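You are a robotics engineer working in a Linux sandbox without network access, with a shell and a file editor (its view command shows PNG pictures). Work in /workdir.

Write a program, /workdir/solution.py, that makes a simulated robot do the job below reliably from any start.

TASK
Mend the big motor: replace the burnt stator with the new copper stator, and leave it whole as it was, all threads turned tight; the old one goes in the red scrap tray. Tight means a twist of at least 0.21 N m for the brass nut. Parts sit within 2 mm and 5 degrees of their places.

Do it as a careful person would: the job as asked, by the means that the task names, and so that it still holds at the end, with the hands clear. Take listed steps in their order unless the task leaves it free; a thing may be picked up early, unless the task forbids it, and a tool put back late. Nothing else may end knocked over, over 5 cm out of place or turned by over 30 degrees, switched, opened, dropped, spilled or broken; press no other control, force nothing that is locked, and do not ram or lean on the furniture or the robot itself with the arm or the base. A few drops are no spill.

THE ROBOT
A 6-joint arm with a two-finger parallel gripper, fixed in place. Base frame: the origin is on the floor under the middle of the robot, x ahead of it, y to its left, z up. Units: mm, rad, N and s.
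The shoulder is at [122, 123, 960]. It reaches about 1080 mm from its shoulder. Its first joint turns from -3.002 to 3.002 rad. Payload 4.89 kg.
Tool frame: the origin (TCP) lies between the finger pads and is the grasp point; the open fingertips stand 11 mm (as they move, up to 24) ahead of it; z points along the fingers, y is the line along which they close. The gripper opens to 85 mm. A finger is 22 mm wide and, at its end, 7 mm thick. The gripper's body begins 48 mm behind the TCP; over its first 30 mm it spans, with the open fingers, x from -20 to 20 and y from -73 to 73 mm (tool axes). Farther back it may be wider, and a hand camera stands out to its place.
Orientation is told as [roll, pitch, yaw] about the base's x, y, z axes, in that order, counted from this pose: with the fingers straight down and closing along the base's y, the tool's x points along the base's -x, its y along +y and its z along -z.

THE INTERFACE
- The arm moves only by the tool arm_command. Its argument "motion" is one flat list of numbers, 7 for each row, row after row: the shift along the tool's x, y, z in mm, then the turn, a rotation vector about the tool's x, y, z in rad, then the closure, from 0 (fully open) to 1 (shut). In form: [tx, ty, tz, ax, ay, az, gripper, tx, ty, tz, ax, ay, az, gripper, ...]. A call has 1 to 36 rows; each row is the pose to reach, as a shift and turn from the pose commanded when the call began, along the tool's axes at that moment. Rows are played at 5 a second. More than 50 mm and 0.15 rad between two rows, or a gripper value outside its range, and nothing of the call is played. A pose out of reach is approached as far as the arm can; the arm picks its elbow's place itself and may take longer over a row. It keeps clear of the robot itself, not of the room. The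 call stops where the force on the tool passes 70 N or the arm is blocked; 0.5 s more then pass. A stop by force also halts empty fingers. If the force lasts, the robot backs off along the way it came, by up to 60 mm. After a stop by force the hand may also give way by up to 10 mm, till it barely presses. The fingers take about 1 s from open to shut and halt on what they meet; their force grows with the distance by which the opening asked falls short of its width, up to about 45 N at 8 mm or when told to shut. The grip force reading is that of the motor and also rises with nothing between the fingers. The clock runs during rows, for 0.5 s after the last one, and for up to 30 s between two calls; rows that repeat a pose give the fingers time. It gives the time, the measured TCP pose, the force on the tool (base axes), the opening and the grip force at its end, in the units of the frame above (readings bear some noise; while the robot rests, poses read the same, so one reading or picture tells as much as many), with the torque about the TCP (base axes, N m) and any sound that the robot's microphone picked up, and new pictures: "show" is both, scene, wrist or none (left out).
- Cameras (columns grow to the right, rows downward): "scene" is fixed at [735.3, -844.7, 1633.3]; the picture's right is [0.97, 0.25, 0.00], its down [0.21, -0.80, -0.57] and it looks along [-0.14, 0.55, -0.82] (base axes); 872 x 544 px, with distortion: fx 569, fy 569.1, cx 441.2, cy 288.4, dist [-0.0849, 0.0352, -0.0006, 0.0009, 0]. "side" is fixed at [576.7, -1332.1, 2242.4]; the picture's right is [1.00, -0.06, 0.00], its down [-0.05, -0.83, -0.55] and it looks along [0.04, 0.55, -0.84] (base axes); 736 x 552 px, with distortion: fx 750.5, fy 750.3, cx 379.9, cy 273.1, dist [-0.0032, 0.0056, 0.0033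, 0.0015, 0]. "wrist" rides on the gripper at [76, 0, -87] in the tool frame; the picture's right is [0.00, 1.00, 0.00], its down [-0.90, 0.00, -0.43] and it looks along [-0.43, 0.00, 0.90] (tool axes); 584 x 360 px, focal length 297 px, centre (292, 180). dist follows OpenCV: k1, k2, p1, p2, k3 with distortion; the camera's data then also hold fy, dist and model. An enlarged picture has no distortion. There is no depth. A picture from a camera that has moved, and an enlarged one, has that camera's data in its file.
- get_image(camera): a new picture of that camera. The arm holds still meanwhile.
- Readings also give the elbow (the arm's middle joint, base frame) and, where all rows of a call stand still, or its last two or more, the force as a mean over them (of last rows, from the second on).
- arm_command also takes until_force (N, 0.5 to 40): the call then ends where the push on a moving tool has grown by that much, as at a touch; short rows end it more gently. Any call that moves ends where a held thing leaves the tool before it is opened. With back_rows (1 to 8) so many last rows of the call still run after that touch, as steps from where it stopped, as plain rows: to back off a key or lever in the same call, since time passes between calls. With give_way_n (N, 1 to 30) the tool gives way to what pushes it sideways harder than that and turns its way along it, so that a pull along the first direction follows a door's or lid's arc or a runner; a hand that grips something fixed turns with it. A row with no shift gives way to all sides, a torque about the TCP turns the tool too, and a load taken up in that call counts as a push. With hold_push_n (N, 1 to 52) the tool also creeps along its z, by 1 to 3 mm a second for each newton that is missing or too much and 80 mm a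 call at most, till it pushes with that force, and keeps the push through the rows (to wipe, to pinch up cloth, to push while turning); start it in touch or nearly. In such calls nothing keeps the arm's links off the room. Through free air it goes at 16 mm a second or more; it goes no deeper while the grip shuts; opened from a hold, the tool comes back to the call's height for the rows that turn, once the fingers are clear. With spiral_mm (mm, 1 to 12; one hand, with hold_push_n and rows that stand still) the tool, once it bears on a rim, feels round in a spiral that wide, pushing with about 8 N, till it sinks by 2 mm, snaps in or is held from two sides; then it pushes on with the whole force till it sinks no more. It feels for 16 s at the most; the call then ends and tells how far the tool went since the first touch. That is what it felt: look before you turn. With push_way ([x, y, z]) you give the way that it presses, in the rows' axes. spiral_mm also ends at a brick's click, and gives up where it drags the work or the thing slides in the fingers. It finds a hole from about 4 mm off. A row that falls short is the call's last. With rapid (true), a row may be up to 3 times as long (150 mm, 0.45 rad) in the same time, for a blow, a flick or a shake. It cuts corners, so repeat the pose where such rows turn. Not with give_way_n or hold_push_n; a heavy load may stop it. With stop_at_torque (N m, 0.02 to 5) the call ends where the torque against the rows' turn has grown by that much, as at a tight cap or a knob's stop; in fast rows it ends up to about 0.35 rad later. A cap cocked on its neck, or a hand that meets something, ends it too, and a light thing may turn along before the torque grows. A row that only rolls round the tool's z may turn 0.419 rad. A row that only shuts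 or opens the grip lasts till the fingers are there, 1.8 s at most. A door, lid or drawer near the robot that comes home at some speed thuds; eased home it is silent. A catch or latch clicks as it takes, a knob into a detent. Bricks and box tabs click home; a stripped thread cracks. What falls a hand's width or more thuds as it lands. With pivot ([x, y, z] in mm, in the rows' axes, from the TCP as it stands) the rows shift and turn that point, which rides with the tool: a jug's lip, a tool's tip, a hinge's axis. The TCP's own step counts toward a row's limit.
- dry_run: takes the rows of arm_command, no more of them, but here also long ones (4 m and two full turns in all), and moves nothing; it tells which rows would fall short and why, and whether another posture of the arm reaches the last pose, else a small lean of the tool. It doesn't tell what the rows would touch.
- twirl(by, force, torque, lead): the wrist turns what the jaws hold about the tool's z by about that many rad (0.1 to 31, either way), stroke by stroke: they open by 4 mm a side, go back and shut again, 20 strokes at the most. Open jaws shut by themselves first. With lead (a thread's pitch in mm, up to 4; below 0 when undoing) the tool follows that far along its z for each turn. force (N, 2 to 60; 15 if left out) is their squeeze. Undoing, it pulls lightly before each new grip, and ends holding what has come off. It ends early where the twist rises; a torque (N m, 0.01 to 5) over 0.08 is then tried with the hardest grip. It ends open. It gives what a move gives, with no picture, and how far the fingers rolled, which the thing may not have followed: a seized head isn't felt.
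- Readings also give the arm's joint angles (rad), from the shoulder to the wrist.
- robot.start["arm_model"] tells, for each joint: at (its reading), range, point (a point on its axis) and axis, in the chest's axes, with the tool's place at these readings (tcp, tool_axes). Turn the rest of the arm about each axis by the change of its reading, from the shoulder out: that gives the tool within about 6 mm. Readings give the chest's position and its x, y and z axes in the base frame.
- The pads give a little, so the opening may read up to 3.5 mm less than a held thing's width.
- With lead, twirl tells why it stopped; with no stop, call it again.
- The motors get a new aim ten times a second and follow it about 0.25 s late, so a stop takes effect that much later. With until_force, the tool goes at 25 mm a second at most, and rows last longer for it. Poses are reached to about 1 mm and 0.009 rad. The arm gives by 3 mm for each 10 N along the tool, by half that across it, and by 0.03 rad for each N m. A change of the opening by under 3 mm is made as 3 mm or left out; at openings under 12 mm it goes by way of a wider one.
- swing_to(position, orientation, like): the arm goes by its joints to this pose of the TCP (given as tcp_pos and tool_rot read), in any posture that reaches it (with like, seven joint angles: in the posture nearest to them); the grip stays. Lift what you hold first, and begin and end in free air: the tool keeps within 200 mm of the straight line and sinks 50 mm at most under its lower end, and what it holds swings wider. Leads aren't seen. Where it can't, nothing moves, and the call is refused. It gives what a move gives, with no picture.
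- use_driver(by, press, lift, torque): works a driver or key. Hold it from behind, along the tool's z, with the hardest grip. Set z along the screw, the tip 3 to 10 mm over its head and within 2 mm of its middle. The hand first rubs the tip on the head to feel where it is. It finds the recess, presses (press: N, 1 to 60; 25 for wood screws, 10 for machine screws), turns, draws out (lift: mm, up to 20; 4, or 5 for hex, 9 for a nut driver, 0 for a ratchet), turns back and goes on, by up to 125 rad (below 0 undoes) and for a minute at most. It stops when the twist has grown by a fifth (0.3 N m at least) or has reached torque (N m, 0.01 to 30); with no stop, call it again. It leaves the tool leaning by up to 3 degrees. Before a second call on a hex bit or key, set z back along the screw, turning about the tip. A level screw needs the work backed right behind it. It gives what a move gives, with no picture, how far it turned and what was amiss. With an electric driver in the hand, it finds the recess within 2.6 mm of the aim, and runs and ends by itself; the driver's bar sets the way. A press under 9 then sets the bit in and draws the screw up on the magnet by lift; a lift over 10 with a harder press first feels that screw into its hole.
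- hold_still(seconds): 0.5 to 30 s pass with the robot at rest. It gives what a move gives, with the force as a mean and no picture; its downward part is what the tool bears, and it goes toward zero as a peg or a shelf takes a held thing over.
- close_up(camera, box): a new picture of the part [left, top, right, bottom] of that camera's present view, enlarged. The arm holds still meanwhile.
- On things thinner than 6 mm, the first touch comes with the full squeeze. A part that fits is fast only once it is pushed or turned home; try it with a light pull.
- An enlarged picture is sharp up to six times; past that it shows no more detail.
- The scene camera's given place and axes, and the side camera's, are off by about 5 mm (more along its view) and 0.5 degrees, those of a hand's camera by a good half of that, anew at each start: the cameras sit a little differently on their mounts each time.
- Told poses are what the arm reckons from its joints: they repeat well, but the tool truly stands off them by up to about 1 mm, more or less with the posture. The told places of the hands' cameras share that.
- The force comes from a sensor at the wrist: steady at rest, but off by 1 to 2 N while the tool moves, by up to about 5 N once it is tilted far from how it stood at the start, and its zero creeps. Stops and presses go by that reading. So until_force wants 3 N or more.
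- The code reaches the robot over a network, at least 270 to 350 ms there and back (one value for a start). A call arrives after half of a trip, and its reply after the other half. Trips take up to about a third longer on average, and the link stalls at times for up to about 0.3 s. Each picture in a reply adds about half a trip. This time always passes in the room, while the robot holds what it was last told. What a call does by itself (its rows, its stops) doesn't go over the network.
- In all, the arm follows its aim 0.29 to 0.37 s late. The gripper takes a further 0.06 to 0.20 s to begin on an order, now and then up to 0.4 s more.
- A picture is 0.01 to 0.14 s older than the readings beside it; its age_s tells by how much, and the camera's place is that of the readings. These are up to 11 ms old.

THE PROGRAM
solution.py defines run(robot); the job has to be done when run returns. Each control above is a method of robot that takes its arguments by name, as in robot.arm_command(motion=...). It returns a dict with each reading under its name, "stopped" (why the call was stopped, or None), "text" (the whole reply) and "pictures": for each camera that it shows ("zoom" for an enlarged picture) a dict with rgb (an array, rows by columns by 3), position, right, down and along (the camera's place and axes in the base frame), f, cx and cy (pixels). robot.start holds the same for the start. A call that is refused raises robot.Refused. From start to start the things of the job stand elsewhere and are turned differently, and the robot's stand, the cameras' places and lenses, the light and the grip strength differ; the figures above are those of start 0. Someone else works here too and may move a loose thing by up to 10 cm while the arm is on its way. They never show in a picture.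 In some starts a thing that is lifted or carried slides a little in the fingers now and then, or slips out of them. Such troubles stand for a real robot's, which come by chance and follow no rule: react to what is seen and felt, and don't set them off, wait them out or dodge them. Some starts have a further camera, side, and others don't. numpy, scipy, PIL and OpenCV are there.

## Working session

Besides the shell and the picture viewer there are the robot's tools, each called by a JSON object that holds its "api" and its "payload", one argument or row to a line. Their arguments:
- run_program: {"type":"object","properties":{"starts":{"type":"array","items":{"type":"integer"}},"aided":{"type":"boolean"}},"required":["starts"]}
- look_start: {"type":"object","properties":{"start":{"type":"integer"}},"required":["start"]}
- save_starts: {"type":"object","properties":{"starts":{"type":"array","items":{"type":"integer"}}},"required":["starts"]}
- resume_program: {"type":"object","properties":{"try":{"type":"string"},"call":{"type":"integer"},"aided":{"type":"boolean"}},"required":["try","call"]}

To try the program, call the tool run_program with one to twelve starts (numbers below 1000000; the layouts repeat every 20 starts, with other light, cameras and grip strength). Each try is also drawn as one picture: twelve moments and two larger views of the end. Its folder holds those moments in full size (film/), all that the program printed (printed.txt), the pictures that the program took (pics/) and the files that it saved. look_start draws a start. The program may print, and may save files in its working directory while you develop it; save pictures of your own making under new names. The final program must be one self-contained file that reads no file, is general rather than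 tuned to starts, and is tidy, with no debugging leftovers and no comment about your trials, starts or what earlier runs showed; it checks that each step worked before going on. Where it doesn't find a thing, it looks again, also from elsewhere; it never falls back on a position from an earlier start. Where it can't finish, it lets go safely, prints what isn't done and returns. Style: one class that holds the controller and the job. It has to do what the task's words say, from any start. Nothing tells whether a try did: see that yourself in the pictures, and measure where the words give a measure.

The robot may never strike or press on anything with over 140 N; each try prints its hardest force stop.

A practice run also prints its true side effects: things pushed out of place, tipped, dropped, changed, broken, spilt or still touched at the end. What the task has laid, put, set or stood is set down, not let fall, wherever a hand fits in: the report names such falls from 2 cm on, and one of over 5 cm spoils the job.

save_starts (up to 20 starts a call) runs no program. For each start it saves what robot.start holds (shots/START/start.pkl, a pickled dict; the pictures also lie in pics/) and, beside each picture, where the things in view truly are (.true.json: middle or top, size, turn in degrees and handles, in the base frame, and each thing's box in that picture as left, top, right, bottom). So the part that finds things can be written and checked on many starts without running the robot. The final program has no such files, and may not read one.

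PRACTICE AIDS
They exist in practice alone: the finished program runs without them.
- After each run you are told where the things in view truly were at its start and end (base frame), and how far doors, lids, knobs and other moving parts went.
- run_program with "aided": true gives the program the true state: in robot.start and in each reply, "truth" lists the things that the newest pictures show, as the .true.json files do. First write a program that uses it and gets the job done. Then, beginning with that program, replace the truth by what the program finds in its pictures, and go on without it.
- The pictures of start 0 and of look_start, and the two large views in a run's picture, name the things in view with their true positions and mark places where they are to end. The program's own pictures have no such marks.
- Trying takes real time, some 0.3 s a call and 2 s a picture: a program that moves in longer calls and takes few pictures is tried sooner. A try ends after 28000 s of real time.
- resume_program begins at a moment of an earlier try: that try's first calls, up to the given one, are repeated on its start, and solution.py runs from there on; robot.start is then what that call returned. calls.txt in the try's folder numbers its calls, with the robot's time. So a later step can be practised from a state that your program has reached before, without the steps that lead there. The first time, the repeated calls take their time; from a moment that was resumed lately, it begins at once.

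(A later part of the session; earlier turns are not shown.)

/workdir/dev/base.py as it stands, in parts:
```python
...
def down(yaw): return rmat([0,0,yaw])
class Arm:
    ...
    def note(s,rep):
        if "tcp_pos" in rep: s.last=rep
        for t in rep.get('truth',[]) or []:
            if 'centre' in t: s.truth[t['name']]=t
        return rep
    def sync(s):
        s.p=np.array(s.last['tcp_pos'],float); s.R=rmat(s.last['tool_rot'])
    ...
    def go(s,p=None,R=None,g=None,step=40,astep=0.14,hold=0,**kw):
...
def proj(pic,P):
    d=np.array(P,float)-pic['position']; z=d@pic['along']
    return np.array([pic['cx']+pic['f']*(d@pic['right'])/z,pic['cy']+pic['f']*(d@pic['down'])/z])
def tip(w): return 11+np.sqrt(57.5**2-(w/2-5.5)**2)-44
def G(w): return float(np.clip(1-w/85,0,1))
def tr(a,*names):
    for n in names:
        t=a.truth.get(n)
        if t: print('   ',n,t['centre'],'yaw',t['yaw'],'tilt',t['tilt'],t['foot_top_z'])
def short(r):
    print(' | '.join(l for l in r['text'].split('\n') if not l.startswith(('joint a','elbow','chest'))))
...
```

{"api": "run_program", "payload": {
  "starts": [0],
  "aided": true
}}

```text
start 0: the program ran to its end; ended at 66 s after 52 calls; force stops 0; side effects: repair nut is still touched; picture: runs/009_start0/film.png
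truly, at the start (base frame, mm): copper stator middle [716.0, -549.0, 751.0], turned -61.0 degrees; large motor bell middle [679.0, -438.0, 795.0], turned -45.0 degrees; brass nut middle [679.0, -438.0, 818.0], turned -45.0 degrees; burnt stator middle [679.0, -438.0, 790.0], turned -45.0 degrees; red scrap tray top [566.0, -311.0, 744.0], turned -45.0 degrees; door lever middle [609.0, 130.0, 1021.0], turned to -0.0 degrees (shut 0.0, open 40.0); door middle [404.0, 334.0, 999.0], turned to 0.0 degrees (shut 0.0, open 100.0); red scrap tray middle [566.0, -311.0, 752.0], turned -45.0 degrees
truly, at the end (base frame, mm): copper stator middle [716.0, -549.0, 751.0], turned -61.0 degrees; large motor bell middle [679.0, -438.0, 795.0], turned -58.0 degrees; brass nut middle [679.0, -438.0, 818.0], turned -83.0 degrees; burnt stator middle [679.0, -438.0, 790.0], turned -45.0 degrees; red scrap tray top [566.0, -311.0, 744.0], turned -45.0 degrees; red scrap tray middle [566.0, -311.0, 752.0], turned -45.0 degrees; leaflet middle [850.0, -291.0, 873.0], turned -45.0 degrees; red banana plug middle [886.0, -681.0, 746.0], turned -45.0 degrees; red test lead middle [852.0, -760.0, 743.0]; red banana plug middle [930.0, -725.0, 746.0], turned -45.0 degrees; black banana plug middle [967.0, -762.0, 746.0], turned -45.0 degrees
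truly, parts that move: door lever turns from 0 (shut) to 40 (open) degrees: -0 at the start, -0 to -0 on the way, -0 at the end; door turns from 0 (shut) to 100 (open) degrees: 0 at the start, 0 to 0 on the way, 0 at the end
6.8  
ccw yaw 0.902 Tz -0.06 F [-1.3, 3.4, 0.4] z 836.8  
ccw yaw 0.955 Tz -0.07 F [-0.1, 1.1, -0.2] z 836.8  
ccw yaw 1.002 Tz -0.04 F [-1.7, 3.6, 0.7] z 836.8  
ccw yaw 1.054 Tz -0.04 F [-1.2, 3.3, 0.1] z 836.8  
ccw yaw 1.101 Tz -0.06 F [-1.0, 3.7, 0.2] z 836.8  
ccw yaw 1.302 Tz -0.02 F [-1.1, 3.5, 0.4] z 836.8  
ccw yaw 1.507 Tz -0.01 F [-1.2, 3.7, 0.7] z 836.9  
    brass nut [679.0, -438.0, 818.0] yaw -4.0 tilt 0 [811.0, 826.0]
    large motor bell [679.0, -438.0, 795.0] yaw -38.0 tilt 0 [780.0, 811.0]
cw yaw 1.309 Tz 0.05 F [-1.3, 3.5, 0.2] z 836.8  
cw yaw 1.112 Tz 0.08 F [-1.1, 3.2, 0.0] z 836.8  
cw yaw 1.070 Tz 0.08 F [-1.4, 3.8, 0.0] z 836.8  
cw yaw 1.029 Tz 0.08 F [-1.3, 3.8, 0.5] z 836.8  
cw yaw 0.989 Tz 0.11 F [-0.8, 2.6, 0.3] z 836.7  
cw yaw 0.949 Tz 0.1 F [0.0, 0.8, -0.1] z 836.7  
cw yaw 0.915 Tz 0.1 F [-1.4, 3.2, 0.5] z 836.7  
cw yaw 0.868 Tz 0.1 F [0.1, 0.4, -0.1] z 836.7  
cw yaw 0.831 Tz 0.13 F [0.3, -0.2, -0.2] z 836.7  
cw yaw 0.789 Tz 0.1 F [-0.2, 0.9, -0.2] z 836.7  
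cw yaw 0.751 Tz 0.13 F [0.1, 0.5, -0.2] z 836.7  
cw yaw 0.705 Tz 0.11 F [0.3, 0.5, -0.3] z 836.7  
cw yaw 0.670 Tz 0.1 F [0.1, 0.6, -0.1] z 836.7  
cw yaw 0.632 Tz 0.11 F [0.5, 0.3, 0.0] z 836.7  
cw yaw 0.586 Tz 0.1 F [0.5, 0.3, -0.3] z 836.7  
cw yaw 0.550 Tz 0.1 F [0.3, 0.4, 0.0] z 836.7  
cw yaw 0.513 Tz 0.12 F [0.2, 0.3, 0.0] z 836.7  
cw yaw 0.470 Tz 0.11 F [0.1, 0.0, 0.1] z 836.7  
cw yaw 0.429 Tz 0.12 F [0.0, 0.4, 0.0] z 836.6  
cw yaw 0.394 Tz 0.17 F [0.3, 0.2, -0.3] z 836.6  
cw yaw 0.353 Tz 0.16 F [0.3, 0.3, -0.3] z 836.6  
cw yaw 0.311 Tz 0.2 F [0.5, -0.3, -0.5] z 836.6  
cw yaw 0.274 Tz 0.17 F [0.5, -0.2, -0.7] z 836.7  
cw yaw 0.229 Tz 0.15 F [-0.1, 0.0, 0.1] z 836.6  
cw yaw 0.194 Tz 0.13 F [0.2, 0.1, 0.1] z 836.6  
cw yaw 0.155 Tz 0.22 F [-0.4, 0.9, 0.7] z 836.6  
cw yaw 0.114 Tz 0.19 F [0.7, 0.0, -0.1] z 836.6  
cw yaw 0.072 Tz 0.2 F [-0.1, 0.2, 0.2] z 836.6  
cw yaw 0.031 Tz 0.18 F [0.0, 0.5, 0.3] z 836.6  
cw yaw -0.007 Tz 0.16 F [0.3, 0.3, 0.0] z 836.6  
cw yaw -0.049 Tz 0.1 F [0.1, 0.3, 0.0] z 836.6  
cw yaw -0.091 Tz 0.08 F [-0.2, 0.7, -0.2] z 836.6  
dict_keys(['stopped', 'text', 'clock', 'tcp_pos', 'tool_rot', 'contact_force', 'wrist_torque', 'gripper_width', 'grasp_force', 'joint angles', 'elbow', "joints allow a turn about the tool's z of", 'chest position', 'chest axes', 'truth', 'pictures'])
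    brass nut [679.0, -438.0, 818.0] yaw -83.0 tilt 0 [810.0, 825.0]
    large motor bell [679.0, -438.0, 795.0] yaw -58.0 tilt 0 [779.0, 811.0]
```

```bash
cd /workdir; cat $(ls -d runs/* | tail -1)/printed.txt | cut -c1-150 | head -22
```

```text
at t 6.7 p [679.0, -437.7, 836.6] r [0.0, 0.005, 0.786] F [-0.2, 0.6, -0.2] T [-0.09, -0.03, 0.02] w 45.1 gf 0.0 stop None
grip t 9.2 p [679.0, -437.7, 836.8] r [-0.002, 0.005, 0.786] F [0.3, 0.3, 0.3] T [-0.06, 0.02, 0.02] w 30.1 gf 44.6 stop None
ccw yaw 0.792 Tz -0.02 F [0.2, 0.5, -0.1] z 836.8  
ccw yaw 0.801 Tz -0.03 F [0.1, 0.7, -0.1] z 836.8  
ccw yaw 0.812 Tz -0.04 F [-0.1, 0.5, -0.3] z 836.8  
ccw yaw 0.820 Tz -0.02 F [-1.5, 3.7, 0.3] z 836.8  
ccw yaw 0.843 Tz -0.04 F [-1.8, 3.8, 0.4] z 836.8  
ccw yaw 0.861 Tz -0.02 F [-0.3, 1.0, -0.1] z 836.8  
ccw yaw 0.881 Tz -0.03 F [-1.9, 4.0, 0.6] z 836.8  
ccw yaw 0.902 Tz -0.06 F [-1.3, 3.4, 0.4] z 836.8  
ccw yaw 0.955 Tz -0.07 F [-0.1, 1.1, -0.2] z 836.8  
ccw yaw 1.002 Tz -0.04 F [-1.7, 3.6, 0.7] z 836.8  
ccw yaw 1.054 Tz -0.04 F [-1.2, 3.3, 0.1] z 836.8  
ccw yaw 1.101 Tz -0.06 F [-1.0, 3.7, 0.2] z 836.8  
ccw yaw 1.302 Tz -0.02 F [-1.1, 3.5, 0.4] z 836.8  
ccw yaw 1.507 Tz -0.01 F [-1.2, 3.7, 0.7] z 836.9  
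    brass nut [679.0, -438.0, 818.0] yaw -4.0 tilt 0 [811.0, 826.0]
    large motor bell [679.0, -438.0, 795.0] yaw -38.0 tilt 0 [780.0, 811.0]
cw yaw 1.309 Tz 0.05 F [-1.3, 3.5, 0.2] z 836.8  
cw yaw 1.112 Tz 0.08 F [-1.1, 3.2, 0.0] z 836.8  
cw yaw 1.070 Tz 0.08 F [-1.4, 3.8, 0.0] z 836.8  
cw yaw 1.029 Tz 0.08 F [-1.3, 3.8, 0.5] z 836.8  
```

```bash
cd /workdir; cat dev/base.py > solution.py; cat >> solution.py <<'E'
def run(robot):
    a=Arm(robot); a.g=1
    def T(*n): a.note(robot.get_image(camera='wrist')); tr(a,'brass nut','large motor bell')
    def S(tag): 
        l=a.last; print(tag,'yaw %.3f'%l['tool_rot'][2],'Tz',l['wrist_torque'][2],'F',l['contact_force'],'z',l['tcp_pos'][2],'w',l['gripper_width'],l.get('sound',''),(l['stopped'] or '')[:80])
    T()
    y=a.last['tool_rot'][2]
    for d in [0.04]*4:
        y-=d; a.go(R=down(y)); S('cw'); 
    T()
    for tq in (0.1,0.2,0.3,0.4,0.5):
        a.go(g=G(40),hold=3); a.go(R=down(0.8)); a.go(g=1,hold=4); S('regrip')
        a.go(R=down(0.8-0.9),astep=0.03,stop_at_torque=tq); S('tq %.2f'%tq); T()
    a.go(g=G(40),hold=3); a.go(R=down(0.8))
    for tq in (0.3,0.5):
        r=a.note(robot.twirl(by=3,lead=1.25,force=20,torque=tq)); short(r); a.sync(); T()
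E
```

```text
(no output)
```

{"api": "resume_program", "payload": {
  "try": "009_start0",
  "call": 51,
  "aided": true
}}

```text
start 0: the program ran to its end; ended at 143 s after 37 calls; force stops 0; side effects: none; picture: runs/010_start0/film.png
truly, at the start (base frame, mm): copper stator middle [716.0, -549.0, 751.0], turned -61.0 degrees; large motor bell middle [679.0, -438.0, 795.0], turned -45.0 degrees; brass nut middle [679.0, -438.0, 818.0], turned -45.0 degrees; burnt stator middle [679.0, -438.0, 790.0], turned -45.0 degrees; red scrap tray top [566.0, -311.0, 744.0], turned -45.0 degrees; door lever middle [609.0, 130.0, 1021.0], turned to -0.0 degrees (shut 0.0, open 40.0); door middle [404.0, 334.0, 999.0], turned to 0.0 degrees (shut 0.0, open 100.0); red scrap tray middle [566.0, -311.0, 752.0], turned -45.0 degrees
truly, at the end (base frame, mm): copper stator middle [716.0, -549.0, 751.0], turned -61.0 degrees; large motor bell middle [679.0, -438.0, 795.0], turned -58.0 degrees; brass nut middle [679.0, -438.0, 818.0], turned -101.0 degrees; burnt stator middle [679.0, -438.0, 790.0], turned -45.0 degrees; red scrap tray top [566.0, -311.0, 744.0], turned -45.0 degrees; red scrap tray middle [566.0, -311.0, 752.0], turned -45.0 degrees; leaflet middle [850.0, -291.0, 873.0], turned -45.0 degrees; red banana plug middle [886.0, -681.0, 746.0], turned -45.0 degrees; red test lead middle [852.0, -760.0, 743.0]; red banana plug middle [930.0, -725.0, 746.0], turned -45.0 degrees; black banana plug middle [967.0, -762.0, 746.0], turned -45.0 degrees
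truly, parts that move: door lever turns from 0 (shut) to 40 (open) degrees: -0 at the start, -0 to -0 on the way, -0 at the end; door turns from 0 (shut) to 100 (open) degrees: 0 at the start, 0 to 0 on the way, 0 at the end
ommanded pose is now
    brass nut [679.0, -438.0, 818.0] yaw -88.0 tilt 0 [810.0, 825.0]
    large motor bell [679.0, -438.0, 795.0] yaw -60.0 tilt 0 [779.0, 811.0]
regrip yaw 0.808 Tz 0.04 F [0.2, 0.4, -0.3] z 836.7 w 29.1  
tq 0.20 yaw 0.798 Tz -0.11 F [0.2, 0.6, -0.3] z 836.7 w 29.1  stopped in row 2: the torque grew by the amount asked; the commanded pose is now
    brass nut [679.0, -438.0, 818.0] yaw -88.0 tilt 0 [810.0, 825.0]
    large motor bell [679.0, -438.0, 795.0] yaw -60.0 tilt 0 [779.0, 811.0]
regrip yaw 0.805 Tz 0.05 F [0.0, 0.3, -0.3] z 836.7 w 29.1  
tq 0.30 yaw 0.794 Tz -0.18 F [0.1, 0.3, -0.4] z 836.7 w 29.1  stopped in row 3: the torque grew by the amount asked; the commanded pose is now
    brass nut [679.0, -438.0, 818.0] yaw -88.0 tilt 0 [810.0, 825.0]
    large motor bell [679.0, -438.0, 795.0] yaw -59.0 tilt 0 [779.0, 811.0]
regrip yaw 0.805 Tz 0.04 F [-0.1, 0.2, 0.1] z 836.8 w 29.1  
tq 0.40 yaw 0.770 Tz -0.08 F [0.1, 0.8, 0.1] z 836.8 w 29.1  stopped in row 3: the torque grew by the amount asked; the commanded pose is now
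    brass nut [679.0, -438.0, 818.0] yaw -89.0 tilt 0 [810.0, 825.0]
    large motor bell [679.0, -438.0, 795.0] yaw -59.0 tilt 0 [779.0, 811.0]
regrip yaw 0.807 Tz 0.04 F [0.0, 0.4, -0.2] z 836.8 w 28.8  
tq 0.50 yaw 0.688 Tz -0.05 F [0.8, 0.3, 0.0] z 836.7 w 29.1  stopped in row 5: the torque grew by the amount asked; the commanded pose is now
    brass nut [679.0, -438.0, 818.0] yaw -93.0 tilt 0 [810.0, 825.0]
    large motor bell [679.0, -438.0, 795.0] yaw -60.0 tilt 0 [779.0, 811.0]
clock: 128.0 | tcp_pos: [679.2, -437.8, 836.8] | tool_rot: [0.002, -0.002, 0.707] | contact_force: [0.3, 0.9, -0.6] | mean force: [0.28, 0.48, -0.68] | wrist_torque: [-0.12, 0.03, 0.01] | gripper_width: 44.0 | grasp_force: 0.2 | fingers rolled: 0.017 | strokes: 2 | stopped: the twist at the wrist rose to the torque asked for
    brass nut [679.0, -438.0, 818.0] yaw -94.0 tilt 0 [810.0, 825.0]
    large motor bell [679.0, -438.0, 795.0] yaw -58.0 tilt 0 [779.0, 810.0]
clock: 141.9 | tcp_pos: [679.4, -437.8, 836.8] | tool_rot: [0.0, -0.002, 0.538] | contact_force: [0.0, 0.6, -0.6] | mean force: [0.23, 0.47, -0.44] | wrist_torque: [-0.09, 0.0, 0.02] | gripper_width: 44.5 | grasp_force: 0.1 | fingers rolled: 0.0 | strokes: 2 | stopped: the twist at the wrist rose to the torque asked for
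    brass nut [679.0, -438.0, 818.0] yaw -101.0 tilt 0 [810.0, 825.0]
    large motor bell [679.0, -438.0, 795.0] yaw -58.0 tilt 0 [779.0, 810.0]
```

```bash
cd /workdir; cat $(ls -d runs/* | tail -1)/printed.txt | cut -c1-150 | head -12
```

```text
    brass nut [679.0, -438.0, 818.0] yaw -83.0 tilt 0 [810.0, 825.0]
    large motor bell [679.0, -438.0, 795.0] yaw -58.0 tilt 0 [779.0, 811.0]
cw yaw -0.122 Tz 0.19 F [0.0, 0.3, -0.2] z 836.6 w 29.1  
cw yaw -0.164 Tz 0.25 F [0.3, 0.0, 0.2] z 836.6 w 28.8  
cw yaw -0.202 Tz 0.28 F [0.3, -0.1, -0.2] z 836.6 w 29.1  
cw yaw -0.241 Tz 0.32 F [0.1, 0.3, 0.0] z 836.6 w 29.1  
    brass nut [679.0, -438.0, 818.0] yaw -87.0 tilt 0 [810.0, 825.0]
    large motor bell [679.0, -438.0, 795.0] yaw -60.0 tilt 0 [779.0, 811.0]
regrip yaw 0.798 Tz 0.05 F [-1.8, 2.1, 0.3] z 836.6 w 29.1  
tq 0.10 yaw 0.792 Tz -0.14 F [-0.1, 0.7, 0.1] z 836.6 w 29.1  stopped in row 2: the torque grew by the amount asked; the commanded pose is now
    brass nut [679.0, -438.0, 818.0] yaw -88.0 tilt 0 [810.0, 825.0]
    large motor bell [679.0, -438.0, 795.0] yaw -60.0 tilt 0 [779.0, 811.0]
```

```bash
cd /workdir; cat dev/base.py > solution.py; cat >> solution.py <<'E'
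def run(robot):
    a=Arm(robot); a.g=1
    def T(*n): a.note(robot.get_image(camera='wrist')); print('      nut',a.truth['brass nut']['yaw'],'bell',a.truth['large motor bell']['yaw'])
    def S(tag): 
        l=a.last; print(tag,'yaw %.3f'%l['tool_rot'][2],'Tz',l['wrist_torque'][2],'w',l['gripper_width'],[x for x in l['text'].split('\n') if 'sound' in x or 'crack' in x],(l['stopped'] or '')[:80],end=' ')
    y=a.last['tool_rot'][2]
    for d in [0.04]*26:
        y-=d; a.go(R=down(y)); S('cw'); T()
E
```

```text
(no output)
```

{"api": "resume_program", "payload": {
  "try": "009_start0",
  "call": 51,
  "aided": true
}}

```text
start 0: the program ran to its end; ended at 108 s after 52 calls; force stops 0; side effects: repair nut is still touched; picture: runs/011_start0/film.png
truly, at the start (base frame, mm): copper stator middle [716.0, -549.0, 751.0], turned -61.0 degrees; large motor bell middle [679.0, -438.0, 795.0], turned -45.0 degrees; brass nut middle [679.0, -438.0, 818.0], turned -45.0 degrees; burnt stator middle [679.0, -438.0, 790.0], turned -45.0 degrees; red scrap tray top [566.0, -311.0, 744.0], turned -45.0 degrees; door lever middle [609.0, 130.0, 1021.0], turned to -0.0 degrees (shut 0.0, open 40.0); door middle [404.0, 334.0, 999.0], turned to 0.0 degrees (shut 0.0, open 100.0); red scrap tray middle [566.0, -311.0, 752.0], turned -45.0 degrees
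truly, at the end (base frame, mm): copper stator middle [716.0, -549.0, 751.0], turned -61.0 degrees; large motor bell middle [679.0, -438.0, 795.0], turned -79.0 degrees; brass nut middle [679.0, -438.0, 818.0], turned -110.0 degrees; burnt stator middle [679.0, -438.0, 790.0], turned -45.0 degrees; red scrap tray top [566.0, -311.0, 744.0], turned -45.0 degrees; red scrap tray middle [566.0, -311.0, 752.0], turned -45.0 degrees; leaflet middle [850.0, -291.0, 873.0], turned -45.0 degrees; red banana plug middle [886.0, -681.0, 746.0], turned -45.0 degrees; red test lead middle [852.0, -760.0, 743.0]; red banana plug middle [930.0, -725.0, 746.0], turned -45.0 degrees; black banana plug middle [967.0, -762.0, 746.0], turned -45.0 degrees
truly, parts that move: door lever turns from 0 (shut) to 40 (open) degrees: -0 at the start, -0 to -0 on the way, -0 at the end; door turns from 0 (shut) to 100 (open) degrees: 0 at the start, 0 to 0 on the way, 0 at the end
cw yaw -0.129 Tz 0.21 w 29.1 []        nut -84.0 bell -58.0
cw yaw -0.164 Tz 0.26 w 28.8 []        nut -85.0 bell -59.0
cw yaw -0.204 Tz 0.28 w 29.1 []        nut -86.0 bell -60.0
cw yaw -0.240 Tz 0.35 w 29.1 []        nut -87.0 bell -60.0
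cw yaw -0.279 Tz 0.38 w 29.1 []        nut -89.0 bell -61.0
cw yaw -0.317 Tz 0.41 w 29.1 []        nut -91.0 bell -63.0
cw yaw -0.358 Tz 0.44 w 29.1 []        nut -93.0 bell -64.0
cw yaw -0.396 Tz 0.43 w 29.1 []        nut -94.0 bell -65.0
cw yaw -0.434 Tz 0.46 w 29.6 []        nut -96.0 bell -66.0
cw yaw -0.478 Tz 0.42 w 29.6 []        nut -97.0 bell -68.0
cw yaw -0.518 Tz 0.38 w 29.6 []        nut -99.0 bell -69.0
cw yaw -0.560 Tz 0.37 w 29.6 []        nut -100.0 bell -70.0
cw yaw -0.601 Tz 0.36 w 29.6 []        nut -101.0 bell -71.0
cw yaw -0.642 Tz 0.29 w 29.6 []        nut -103.0 bell -72.0
cw yaw -0.684 Tz 0.31 w 30.1 []        nut -104.0 bell -73.0
cw yaw -0.719 Tz 0.35 w 30.1 []        nut -105.0 bell -75.0
cw yaw -0.766 Tz 0.27 w 30.1 []        nut -106.0 bell -76.0
cw yaw -0.801 Tz 0.24 w 30.1 []        nut -107.0 bell -77.0
cw yaw -0.845 Tz 0.2 w 30.1 []        nut -108.0 bell -78.0
cw yaw -0.888 Tz 0.26 w 30.1 []        nut -109.0 bell -79.0
cw yaw -0.924 Tz 0.24 w 30.1 []        nut -109.0 bell -79.0
cw yaw -0.964 Tz 0.18 w 29.6 []        nut -109.0 bell -79.0
cw yaw -1.007 Tz 0.14 w 29.6 []        nut -109.0 bell -79.0
cw yaw -1.051 Tz 0.02 w 29.1 []        nut -109.0 bell -79.0
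cw yaw -1.086 Tz 0.14 w 29.1 []        nut -109.0 bell -79.0
cw yaw -1.121 Tz 0.28 w 28.8 []        nut -110.0 bell -79.0
```

```bash
cd /workdir; cat dev/base.py > solution.py; cat >> solution.py <<'E'
NUT,BELL,OLD,NEW='brass nut','large motor bell','burnt stator','copper stator'
DIM={NUT:(30,15),BELL:(50,31.3),OLD:(41,22),NEW:(41,22)}
class Lost(Exception): pass
def run(robot):
    a=Arm(robot); Y=np.pi/4
    U=np.array([1,-1])/2**.5; V=np.array([1,1])/2**.5
    cnt=[0]; log=[]
    def look(tag,P=None,half=60):
        rep=a.note(robot.get_image(camera='wrist')); pic=rep['pictures']['wrist']; z=None
        if P is not None:
            u,v=proj(pic,P); hw=half*584/360
            b=[max(0,u-hw),max(0,v-half),min(584,u+hw),min(360,v+half)]
            z=robot.close_up(camera='wrist',box=[int(x) for x in b])['pictures']['zoom']
        pickle.dump(dict(tag=tag,full=pic,zoom=z,truth=dict(a.truth),last={k:v for k,v in a.last.items() if k not in('pictures','truth')}),open(f'd_{cnt[0]:02d}_{tag}.pkl','wb')); cnt[0]+=1
    def pos(n): return np.array(a.truth[n]['centre'])
    def st(tag,n):
        t=a.truth[n]; rel=a.R.T@(pos(n)-np.array(a.last['tcp_pos']))
        print(f"{a.last['clock']:.0f} {tag} {n[:6]} {t['centre']} tilt {t['tilt']} rel {np.round(rel,1)} w {a.last['gripper_width']} gf {a.last['grasp_force']}")
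    def go(*x,**k):
        r=a.go(*x,**k)
        if r['stopped'] and 'changed by as much' not in r['stopped']: print('   STOP',r['clock'],r['tcp_pos'],r['stopped'][:150],r['gripper_width'])
        for l in r['text'].split('\n'):
            if 'sound' in l or 'heard' in l: print('   ',l)
        return r
    m=pos(NUT)[:2]
    go([*(m-60*V),max(1030,a.p[2])],down(Y)); go([*(m-60*V),1030]); look('over0')
    go([*(m-120*V+70*U),1000]); look('over1')
    for dy in (0,1.0,-1.57,-3.14,-4.2):
        go([*m,865],down(Y+dy)); look('cal',[*m,825.5],45)
    go([*m,900],down(Y-2)); go([*m,900],down(Y)); look('cal',[*m,825.5],40)
    def yaws():
        j=a.last['joint angles'][6]; y=a.last['tool_rot'][2]
        y=Y+(y-Y+4.7)%(2*np.pi)-4.7
        return y+j-2.85,y+j+2.85
    lo,hi=yaws()
    def roll(y0,y1,z1,**k):
        n=int(np.ceil(abs(y1-y0)/0.3)); dz=z1-a.p[2]
        rows=[]
        for i in range(1,n+1): rows+=[0,0,-dz*i/n,0,0,-(y1-y0)*i/n,a.g]
        r=a.note(robot.arm_command(motion=[float(x) for x in rows],**k))
        if r['stopped']: a.sync()
        else: a.p=a.p+[0,0,dz]; a.R=down(y1)
        return r
    z=837; go([*m,865],g=G(42)); roll(Y,lo,865); 
    for k in range(10):
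        go([*m,z],down(lo),step=10); go(g=1,hold=4)
        z+=1.25*(hi-lo)/2/np.pi
        r=roll(lo,hi,z)
        if r['stopped']: print(r['stopped'])
        r=go([*m,z+5],step=1,until_force=5)
        if not r['stopped']: break
        go([*m,z],down(hi),g=G(40),hold=3); roll(hi,lo,z)
    print('strokes',k+1); 
    def held(tag,n):
        look(tag,a.p-[0,0,8],70); st(tag,n)
        if np.linalg.norm(pos(n)-a.last['tcp_pos'])>35: raise Lost(n)
    def carry(n,xy,z):
        go([*a.p[:2],z],step=8); held('lift',n)
        go([*xy,z],down(Y),step=20); held('carried',n)
    def put(n,xy,floor):
        carry(n,xy,880)
        dz=a.last['tcp_pos'][2]-(pos(n)[2]-DIM[n][1]/2)
        go([*xy,floor+dz+10],step=15); held('low',n)
        go([*xy,floor+dz-6],step=2,until_force=4)
        go(g=G(DIM[n][0]+16),hold=3); go([*xy,a.p[2]+45]); look('put',[*xy,floor+DIM[n][1]],55); st('put',n); go([*xy,880])
    def pick(n,depth):
        for t in range(4):
            p=pos(n); go([*p[:2],880],down(Y),g=G(DIM[n][0]+20)); look('far'); st('far',n)
            p=pos(n); top=p[2]+DIM[n][1]/2
            go([*p[:2],max(top+45,a.p[2]-90)]); look('hover',[*p[:2],top],55); st('hover',n)
            if np.linalg.norm(pos(n)-p)>3: go([*a.p[:2],880]); continue
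            r=go([*p[:2],top-depth+tip(DIM[n][0])],step=5,until_force=6); look('around'); st('around',n)
            if np.linalg.norm(pos(n)-p)>3: go([*a.p[:2],880]); continue
            go(g=1,hold=4); return
    def fit(n,seat):
        carry(n,m,880)
        rel=pos(n)-a.last['tcp_pos']; dz=-rel[2]+DIM[n][1]/2
        go([*m,830+dz]); held('over',n)
        r=go([*m,seat+dz-5],step=2,until_force=5); held('in',n)
    try:
        c=pos(NEW)[:2]
        spots=[m+u*U+v*V for u,v in [(-30,-110),(50,-110),(120,-40),(-100,-120),(120,40),(120,-120)]]
        spots=[s for s in spots if np.linalg.norm(s-c)>75]
        put(NUT,spots[0],740)
        pick(BELL,22); put(BELL,spots[1],740)
        pick(OLD,17); put(OLD,pos('red scrap tray')[:2],744)
        pick(NEW,17); fit(NEW,779); go(g=G(57),hold=3); go([*m,865]); look('on',[*m,801],55); st('on',NEW); go([*m,880])
        pick(BELL,22); fit(BELL,779.5); go(g=G(66),hold=3); go([*m,865]); look('on',[*m,811],55); st('on',BELL); go([*m,880])
        pick(NUT,12.5); fit(NUT,818)
        z=a.p[2]-0.5; y=Y
        for k in range(11):
            z1=z-1.25*(y-lo)/2/np.pi
            r=roll(y,lo,z1,stop_at_torque=0.15); a.note(robot.get_image(camera='wrist')); st('screw F%s T%s'%(r['contact_force'],r['wrist_torque'][2]),NUT)
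            yy=a.last['tool_rot'][2]; yy=Y+(yy-Y+4.7)%(2*np.pi)-4.7
            z=a.p[2]; go(g=G(40),hold=3)
            if r['stopped']: print(r['stopped'][:80]); break
            roll(lo,hi,z); y=hi; go([*m,z],down(hi)); go(g=1,hold=4)
        roll(yy,0,z); go([*m,837],down(0))
        short(a.note(robot.twirl(by=3,lead=1.25,force=20,torque=0.38))); a.sync()
        go([*m,865],down(Y)); look('done',[*m,825],55); st('done',NUT)
        go([*m,950],g=0)
    except Lost as e:
        print('LOST',e)
        go([*a.p[:2],930],g=0); look('lost'); st('lost',str(e)); print(a.truth[str(e)])
E
```

```text
(no output)
```

{"api": "run_program", "payload": {
  "starts": [1],
  "aided": true
}}

```text
start 1: the program ran to its end; ended at 257 s after 140 calls; force stops 0; side effects: none; picture: runs/012_start1/film.png
truly, at the start (base frame, mm): copper stator middle [862.0, -586.0, 751.0], turned 5.0 degrees; large motor bell middle [750.0, -438.0, 795.0], turned -45.0 degrees; brass nut middle [750.0, -438.0, 818.0], turned -45.0 degrees; burnt stator middle [750.0, -438.0, 790.0], turned -45.0 degrees; red scrap tray top [636.0, -311.0, 744.0], turned -45.0 degrees; red scrap tray middle [636.0, -311.0, 752.0], turned -45.0 degrees
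truly, at the end (base frame, mm): copper stator middle [862.0, -586.0, 751.0], turned 5.0 degrees; large motor bell middle [708.0, -552.0, 756.0], turned -43.0 degrees; brass nut middle [653.0, -494.0, 747.0], turned 2.0 degrees; burnt stator middle [636.0, -311.0, 755.0], turned -45.0 degrees; red scrap tray top [636.0, -311.0, 744.0], turned -45.0 degrees; leaflet middle [925.0, -303.0, 873.0], turned -45.0 degrees; red banana plug middle [957.0, -681.0, 746.0], turned -45.0 degrees; red test lead middle [922.0, -760.0, 743.0]; red scrap tray middle [636.0, -311.0, 752.0], turned -45.0 degrees; red banana plug middle [1001.0, -725.0, 746.0], turned -45.0 degrees; black banana plug middle [1037.0, -762.0, 746.0], turned -45.0 degrees; black test lead middle [1002.0, -840.0, 743.0]; black banana plug middle [1081.0, -805.0, 746.0], turned -45.0 degrees
strokes 7
158 lift brass  [750.0, -437.0, 861.0] tilt 0 rel [-0.8  0.3 19. ] w 29.2 gf 36.8
162 carried brass  [652.0, -494.0, 860.0] tilt 0 rel [-0.8 -0.1 20. ] w 29.2 gf 37.6
166 low brass  [653.0, -494.0, 758.0] tilt 0 rel [-1.1 -0.5 19.2] w 29.2 gf 36.2
173 put brass  [653.0, -494.0, 747.0] tilt 0 rel [-2.6 -1.8 64.9] w 46.4 gf 0.0
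178 far large  [750.0, -438.0, 795.0] tilt 0 rel [-0.  -1.  84.9] w 70.5 gf 0.0
180 hover large  [750.0, -438.0, 795.0] tilt 0 rel [-0.8 -0.6 61.2] w 70.5 gf 0.1
184 around large  [750.0, -438.0, 795.0] tilt 0 rel [-0.6 -0.6 15. ] w 70.5 gf 0.0
190 lift large  [749.0, -438.0, 866.0] tilt 2 rel [ 0.   0.3 14.3] w 50.0 gf 36.4
193 carried large  [707.0, -551.0, 865.0] tilt 1 rel [-0.7 -0.6 15.2] w 50.0 gf 36.4
197 low large  [707.0, -551.0, 766.0] tilt 1 rel [-0.   0.1 14.9] w 50.0 gf 36.7
204 put large  [708.0, -552.0, 756.0] tilt 0 rel [ 0.5 -1.  59.7] w 66.4 gf 0.1
208 far burnt  [750.0, -438.0, 790.0] tilt 0 rel [ 0.4 -0.  90.3] w 61.3 gf 0.1
210 hover burnt  [750.0, -438.0, 790.0] tilt 0 rel [ 0.1 -0.2 56. ] w 61.3 gf 0.1
214 around burnt  [750.0, -438.0, 790.0] tilt 0 rel [ 0.   0.  16.7] w 61.3 gf 0.1
220 lift burnt  [749.0, -438.0, 863.0] tilt 0 rel [ 0.6  0.4 17.1] w 40.8 gf 35.9
224 carried burnt  [636.0, -311.0, 864.0] tilt 0 rel [ 0.6  0.3 17. ] w 40.8 gf 36.1
228 low burnt  [636.0, -311.0, 766.0] tilt 0 rel [ 0.5 -0.2 16.5] w 40.8 gf 36.0
235 put burnt  [636.0, -311.0, 755.0] tilt 0 rel [ 0.1 -1.1 62.1] w 57.2 gf 0.2
240 far copper [862.0, -586.0, 751.0] tilt 0 rel [  7.8 -83.9 129.1] w 61.3 gf 0.1
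242 hover copper [862.0, -586.0, 751.0] tilt 0 rel [  7.8 -84.6  57.2] w 61.3 gf 0.0
246 around copper [862.0, -586.0, 751.0] tilt 0 rel [  8.1 -83.6  17.5] w 61.3 gf 0.0
254 lift copper [862.0, -586.0, 751.0] tilt 0 rel [  7.8 -84.4 129.6] w 0.0 gf 30.1
LOST copper stator
256 lost copper [862.0, -586.0, 751.0] tilt 0 rel [  7.5 -86.  146.3] w 85.3 gf 0.1
{'name': 'copper stator', 'centre': [862.0, -586.0, 751.0], 'size': [41.0, 41.0, 22.0], 'yaw': 5.0, 'tilt': 0, 'foot_top_z': [740.0, 762.0]}
```

```bash
cd /workdir; cat $(ls -d runs/* | tail -1)/printed.txt | cut -c1-150 | head -42
```

```text
strokes 7
158 lift brass  [750.0, -437.0, 861.0] tilt 0 rel [-0.8  0.3 19. ] w 29.2 gf 36.8
162 carried brass  [652.0, -494.0, 860.0] tilt 0 rel [-0.8 -0.1 20. ] w 29.2 gf 37.6
166 low brass  [653.0, -494.0, 758.0] tilt 0 rel [-1.1 -0.5 19.2] w 29.2 gf 36.2
173 put brass  [653.0, -494.0, 747.0] tilt 0 rel [-2.6 -1.8 64.9] w 46.4 gf 0.0
178 far large  [750.0, -438.0, 795.0] tilt 0 rel [-0.  -1.  84.9] w 70.5 gf 0.0
180 hover large  [750.0, -438.0, 795.0] tilt 0 rel [-0.8 -0.6 61.2] w 70.5 gf 0.1
184 around large  [750.0, -438.0, 795.0] tilt 0 rel [-0.6 -0.6 15. ] w 70.5 gf 0.0
190 lift large  [749.0, -438.0, 866.0] tilt 2 rel [ 0.   0.3 14.3] w 50.0 gf 36.4
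193 carried large  [707.0, -551.0, 865.0] tilt 1 rel [-0.7 -0.6 15.2] w 50.0 gf 36.4
197 low large  [707.0, -551.0, 766.0] tilt 1 rel [-0.   0.1 14.9] w 50.0 gf 36.7
204 put large  [708.0, -552.0, 756.0] tilt 0 rel [ 0.5 -1.  59.7] w 66.4 gf 0.1
208 far burnt  [750.0, -438.0, 790.0] tilt 0 rel [ 0.4 -0.  90.3] w 61.3 gf 0.1
210 hover burnt  [750.0, -438.0, 790.0] tilt 0 rel [ 0.1 -0.2 56. ] w 61.3 gf 0.1
214 around burnt  [750.0, -438.0, 790.0] tilt 0 rel [ 0.   0.  16.7] w 61.3 gf 0.1
220 lift burnt  [749.0, -438.0, 863.0] tilt 0 rel [ 0.6  0.4 17.1] w 40.8 gf 35.9
224 carried burnt  [636.0, -311.0, 864.0] tilt 0 rel [ 0.6  0.3 17. ] w 40.8 gf 36.1
228 low burnt  [636.0, -311.0, 766.0] tilt 0 rel [ 0.5 -0.2 16.5] w 40.8 gf 36.0
235 put burnt  [636.0, -311.0, 755.0] tilt 0 rel [ 0.1 -1.1 62.1] w 57.2 gf 0.2
240 far copper [862.0, -586.0, 751.0] tilt 0 rel [  7.8 -83.9 129.1] w 61.3 gf 0.1
242 hover copper [862.0, -586.0, 751.0] tilt 0 rel [  7.8 -84.6  57.2] w 61.3 gf 0.0
246 around copper [862.0, -586.0, 751.0] tilt 0 rel [  8.1 -83.6  17.5] w 61.3 gf 0.0
254 lift copper [862.0, -586.0, 751.0] tilt 0 rel [  7.8 -84.4 129.6] w 0.0 gf 30.1
LOST copper stator
256 lost copper [862.0, -586.0, 751.0] tilt 0 rel [  7.5 -86.  146.3] w 85.3 gf 0.1
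{'name': 'copper stator', 'centre': [862.0, -586.0, 751.0], 'size': [41.0, 41.0, 22.0], 'yaw': 5.0, 'tilt': 0, 'foot_top_z': [740.0, 762.0]}
```

```bash
cd /workdir; python3 - <<'E'
s=open('solution.py').read()
s=s.replace("NUT,BELL,OLD,NEW=","_f=open('log.txt','w')\n_p=print\ndef print(*x,**k): _p(*x,**k,file=_f,flush=True)\nNUT,BELL,OLD,NEW=")
s=s.replace("    m=pos(NUT)[:2]\n","    m=pos(NUT)[:2]\n    for mm in ([0,0,50,0,0,0,0],[-900,0,50,0,0,0,0]):\n        d=robot.dry_run(motion=mm); print({k:v for k,v in d.items() if k!='truth'})\n")
open('solution.py','w').write(s)
E
cp solution.py dev/truth1.py
```

```text
(no output)
```

{"api": "run_program", "payload": {
  "starts": [0,2,3,4,5,8],
  "aided": true
}}

```text
start 0: the program ran to its end; ended at 450 s after 245 calls; force stops 0; side effects: none; picture: runs/013_start0/film.png
truly, at the start (base frame, mm): copper stator middle [716.0, -549.0, 751.0], turned -61.0 degrees; large motor bell middle [679.0, -438.0, 795.0], turned -45.0 degrees; brass nut middle [679.0, -438.0, 818.0], turned -45.0 degrees; burnt stator middle [679.0, -438.0, 790.0], turned -45.0 degrees; red scrap tray top [566.0, -311.0, 744.0], turned -45.0 degrees; door lever middle [609.0, 130.0, 1021.0], turned to -0.0 degrees (shut 0.0, open 40.0); door middle [404.0, 334.0, 999.0], turned to 0.0 degrees (shut 0.0, open 100.0); red scrap tray middle [566.0, -311.0, 752.0], turned -45.0 degrees
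truly, at the end (base frame, mm): copper stator middle [679.0, -439.0, 790.0], turned -61.0 degrees; large motor bell middle [679.0, -438.0, 795.0], turned -45.0 degrees; brass nut middle [679.0, -438.0, 818.0], turned -38.0 degrees; burnt stator middle [567.0, -311.0, 755.0], turned -45.0 degrees; red scrap tray top [566.0, -311.0, 744.0], turned -45.0 degrees; leaflet middle [850.0, -291.0, 873.0], turned -45.0 degrees; red scrap tray middle [566.0, -311.0, 752.0], turned -45.0 degrees; red banana plug middle [886.0, -681.0, 746.0], turned -45.0 degrees; red test lead middle [852.0, -760.0, 743.0]; red banana plug middle [930.0, -725.0, 746.0], turned -45.0 degrees
truly, parts that move: door lever turns from 0 (shut) to 40 (open) degrees: -0 at the start, -0 to -0 on the way, -0 at the end; door turns from 0 (shut) to 100 (open) degrees: 0 at the start, 0 to 0 on the way, 0 at the end

start 2: the program ran to its end; ended at 492 s after 257 calls; force stops 0; side effects: none; picture: runs/013_start2/film.png
truly, at the start (base frame, mm): copper stator middle [690.0, -488.0, 751.0], turned -131.0 degrees; large motor bell middle [643.0, -544.0, 795.0], turned -45.0 degrees; brass nut middle [643.0, -544.0, 818.0], turned -45.0 degrees; burnt stator middle [643.0, -544.0, 790.0], turned -45.0 degrees; red scrap tray top [530.0, -417.0, 744.0], turned -45.0 degrees; red scrap tray middle [530.0, -417.0, 752.0], turned -45.0 degrees
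truly, at the end (base frame, mm): copper stator middle [643.0, -544.0, 790.0], turned -141.0 degrees; large motor bell middle [643.0, -544.0, 795.0], turned -49.0 degrees; brass nut middle [643.0, -544.0, 818.0], turned 78.0 degrees; burnt stator middle [530.0, -417.0, 755.0], turned -45.0 degrees; red scrap tray top [530.0, -417.0, 744.0], turned -45.0 degrees; leaflet middle [782.0, -386.0, 873.0], turned -46.0 degrees; red scrap tray middle [530.0, -417.0, 752.0], turned -45.0 degrees; red banana plug middle [851.0, -787.0, 746.0], turned -45.0 degrees; red test lead middle [816.0, -866.0, 743.0]; red banana plug middle [894.0, -831.0, 746.0], turned -45.0 degrees

start 3: the program ran to its end; ended at 451 s after 245 calls; force stops 0; side effects: none; picture: runs/013_start3/film.png
truly, at the start (base frame, mm): copper stator middle [619.0, -471.0, 751.0], turned -126.0 degrees; large motor bell middle [643.0, -332.0, 795.0], turned -45.0 degrees; brass nut middle [643.0, -332.0, 818.0], turned -45.0 degrees; burnt stator middle [643.0, -332.0, 790.0], turned -45.0 degrees; red scrap tray top [530.0, -205.0, 744.0], turned -45.0 degrees; door lever middle [573.0, 236.0, 1021.0], turned to -0.0 degrees (shut 0.0, open 40.0); leaflet middle [758.0, -185.0, 873.0], turned -46.0 degrees; red scrap tray middle [530.0, -205.0, 752.0], turned -45.0 degrees
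truly, at the end (base frame, mm): copper stator middle [643.0, -332.0, 790.0], turned -122.0 degrees; large motor bell middle [643.0, -332.0, 795.0], turned -45.0 degrees; brass nut middle [643.0, -332.0, 818.0], turned -47.0 degrees; burnt stator middle [530.0, -205.0, 755.0], turned -45.0 degrees; red scrap tray top [530.0, -205.0, 744.0], turned -45.0 degrees; leaflet middle [758.0, -185.0, 873.0], turned -46.0 degrees; red scrap tray middle [530.0, -205.0, 752.0], turned -45.0 degrees; red banana plug middle [851.0, -575.0, 746.0], turned -45.0 degrees; red test lead middle [816.0, -654.0, 743.0]; red banana plug middle [894.0, -619.0, 746.0], turned -45.0 degrees
truly, parts that move: door lever turns from 0 (shut) to 40 (open) degrees: -0 at the start, -0 to -0 on the way, -0 at the end

start 4: the program ran to its end; ended at 460 s after 245 calls; force stops 0; side effects: none; picture: runs/013_start4/film.png
truly, at the start (base frame, mm): copper stator middle [494.0, -495.0, 751.0], turned 38.0 degrees; large motor bell middle [608.0, -368.0, 795.0], turned -45.0 degrees; brass nut middle [608.0, -368.0, 818.0], turned -45.0 degrees; burnt stator middle [608.0, -368.0, 790.0], turned -45.0 degrees; red scrap tray top [495.0, -240.0, 744.0], turned -45.0 degrees; door lever middle [538.0, 200.0, 1021.0], turned to -0.0 degrees (shut 0.0, open 40.0); door middle [334.0, 404.0, 999.0], turned to 0.0 degrees (shut 0.0, open 100.0); red scrap tray middle [495.0, -240.0, 752.0], turned -45.0 degrees
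truly, at the end (base frame, mm): copper stator middle [608.0, -368.0, 790.0], turned 38.0 degrees; large motor bell middle [608.0, -368.0, 795.0], turned -47.0 degrees; brass nut middle [608.0, -368.0, 818.0], turned -40.0 degrees; burnt stator middle [496.0, -240.0, 755.0], turned -45.0 degrees; red scrap tray top [495.0, -240.0, 744.0], turned -45.0 degrees; leaflet middle [762.0, -222.0, 873.0], turned -40.0 degrees; red scrap tray middle [495.0, -240.0, 752.0], turned -45.0 degrees; red banana plug middle [815.0, -610.0, 746.0], turned -45.0 degrees; red test lead middle [781.0, -689.0, 743.0]; red banana plug middle [859.0, -654.0, 746.0], turned -45.0 degrees
truly, parts that move: door lever turns from 0 (shut) to 40 (open) degrees: -0 at the start, -0 to -0 on the way, -0 at the end; door turns from 0 (shut) to 100 (open) degrees: 0 at the start, 0 to 0 on the way, 0 at the end

start 5: the program ran to its end; ended at 451 s after 245 calls; force stops 0; side effects: none; picture: runs/013_start5/film.png
truly, at the start (base frame, mm): copper stator middle [613.0, -427.0, 751.0], turned -105.0 degrees; large motor bell middle [679.0, -297.0, 795.0], turned -45.0 degrees; brass nut middle [679.0, -297.0, 818.0], turned -45.0 degrees; burnt stator middle [679.0, -297.0, 790.0], turned -45.0 degrees; red scrap tray top [566.0, -170.0, 744.0], turned -45.0 degrees; red scrap tray middle [566.0, -170.0, 752.0], turned -45.0 degrees; leaflet middle [829.0, -148.0, 873.0], turned -49.0 degrees
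truly, at the end (base frame, mm): copper stator middle [679.0, -297.0, 790.0], turned -105.0 degrees; large motor bell middle [679.0, -297.0, 795.0], turned -47.0 degrees; brass nut middle [679.0, -297.0, 818.0], turned -55.0 degrees; burnt stator middle [566.0, -170.0, 755.0], turned -45.0 degrees; red scrap tray top [566.0, -170.0, 744.0], turned -45.0 degrees; leaflet middle [829.0, -148.0, 873.0], turned -49.0 degrees; red scrap tray middle [566.0, -170.0, 752.0], turned -45.0 degrees; red banana plug middle [886.0, -540.0, 746.0], turned -45.0 degrees; red test lead middle [852.0, -618.0, 743.0]; red banana plug middle [930.0, -583.0, 746.0], turned -45.0 degrees

start 8: the program ran to its end; ended at 472 s after 245 calls; force stops 0; side effects: none; picture: runs/013_start8/film.png
truly, at the start (base frame, mm): copper stator middle [721.0, -547.0, 751.0], turned 60.0 degrees; large motor bell middle [643.0, -474.0, 795.0], turned -45.0 degrees; brass nut middle [643.0, -474.0, 818.0], turned -45.0 degrees; burnt stator middle [643.0, -474.0, 790.0], turned -45.0 degrees; red scrap tray top [530.0, -346.0, 744.0], turned -45.0 degrees; door lever middle [573.0, 94.0, 1021.0], turned to -0.0 degrees (shut 0.0, open 40.0); red scrap tray middle [530.0, -346.0, 752.0], turned -45.0 degrees; leaflet middle [814.0, -339.0, 873.0], turned -49.0 degrees
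truly, at the end (base frame, mm): copper stator middle [644.0, -474.0, 790.0], turned 60.0 degrees; large motor bell middle [643.0, -474.0, 795.0], turned -47.0 degrees; brass nut middle [643.0, -474.0, 818.0], turned -38.0 degrees; burnt stator middle [532.0, -346.0, 755.0], turned -45.0 degrees; red scrap tray top [530.0, -346.0, 744.0], turned -45.0 degrees; leaflet middle [814.0, -339.0, 873.0], turned -49.0 degrees; red scrap tray middle [530.0, -346.0, 752.0], turned -45.0 degrees; red banana plug middle [851.0, -716.0, 746.0], turned -45.0 degrees; red test lead middle [816.0, -795.0, 743.0]; red banana plug middle [894.0, -760.0, 746.0], turned -45.0 degrees
truly, parts that move: door lever turns from 0 (shut) to 40 (open) degrees: -0 at the start, -0 to -0 on the way, -0 at the end
```

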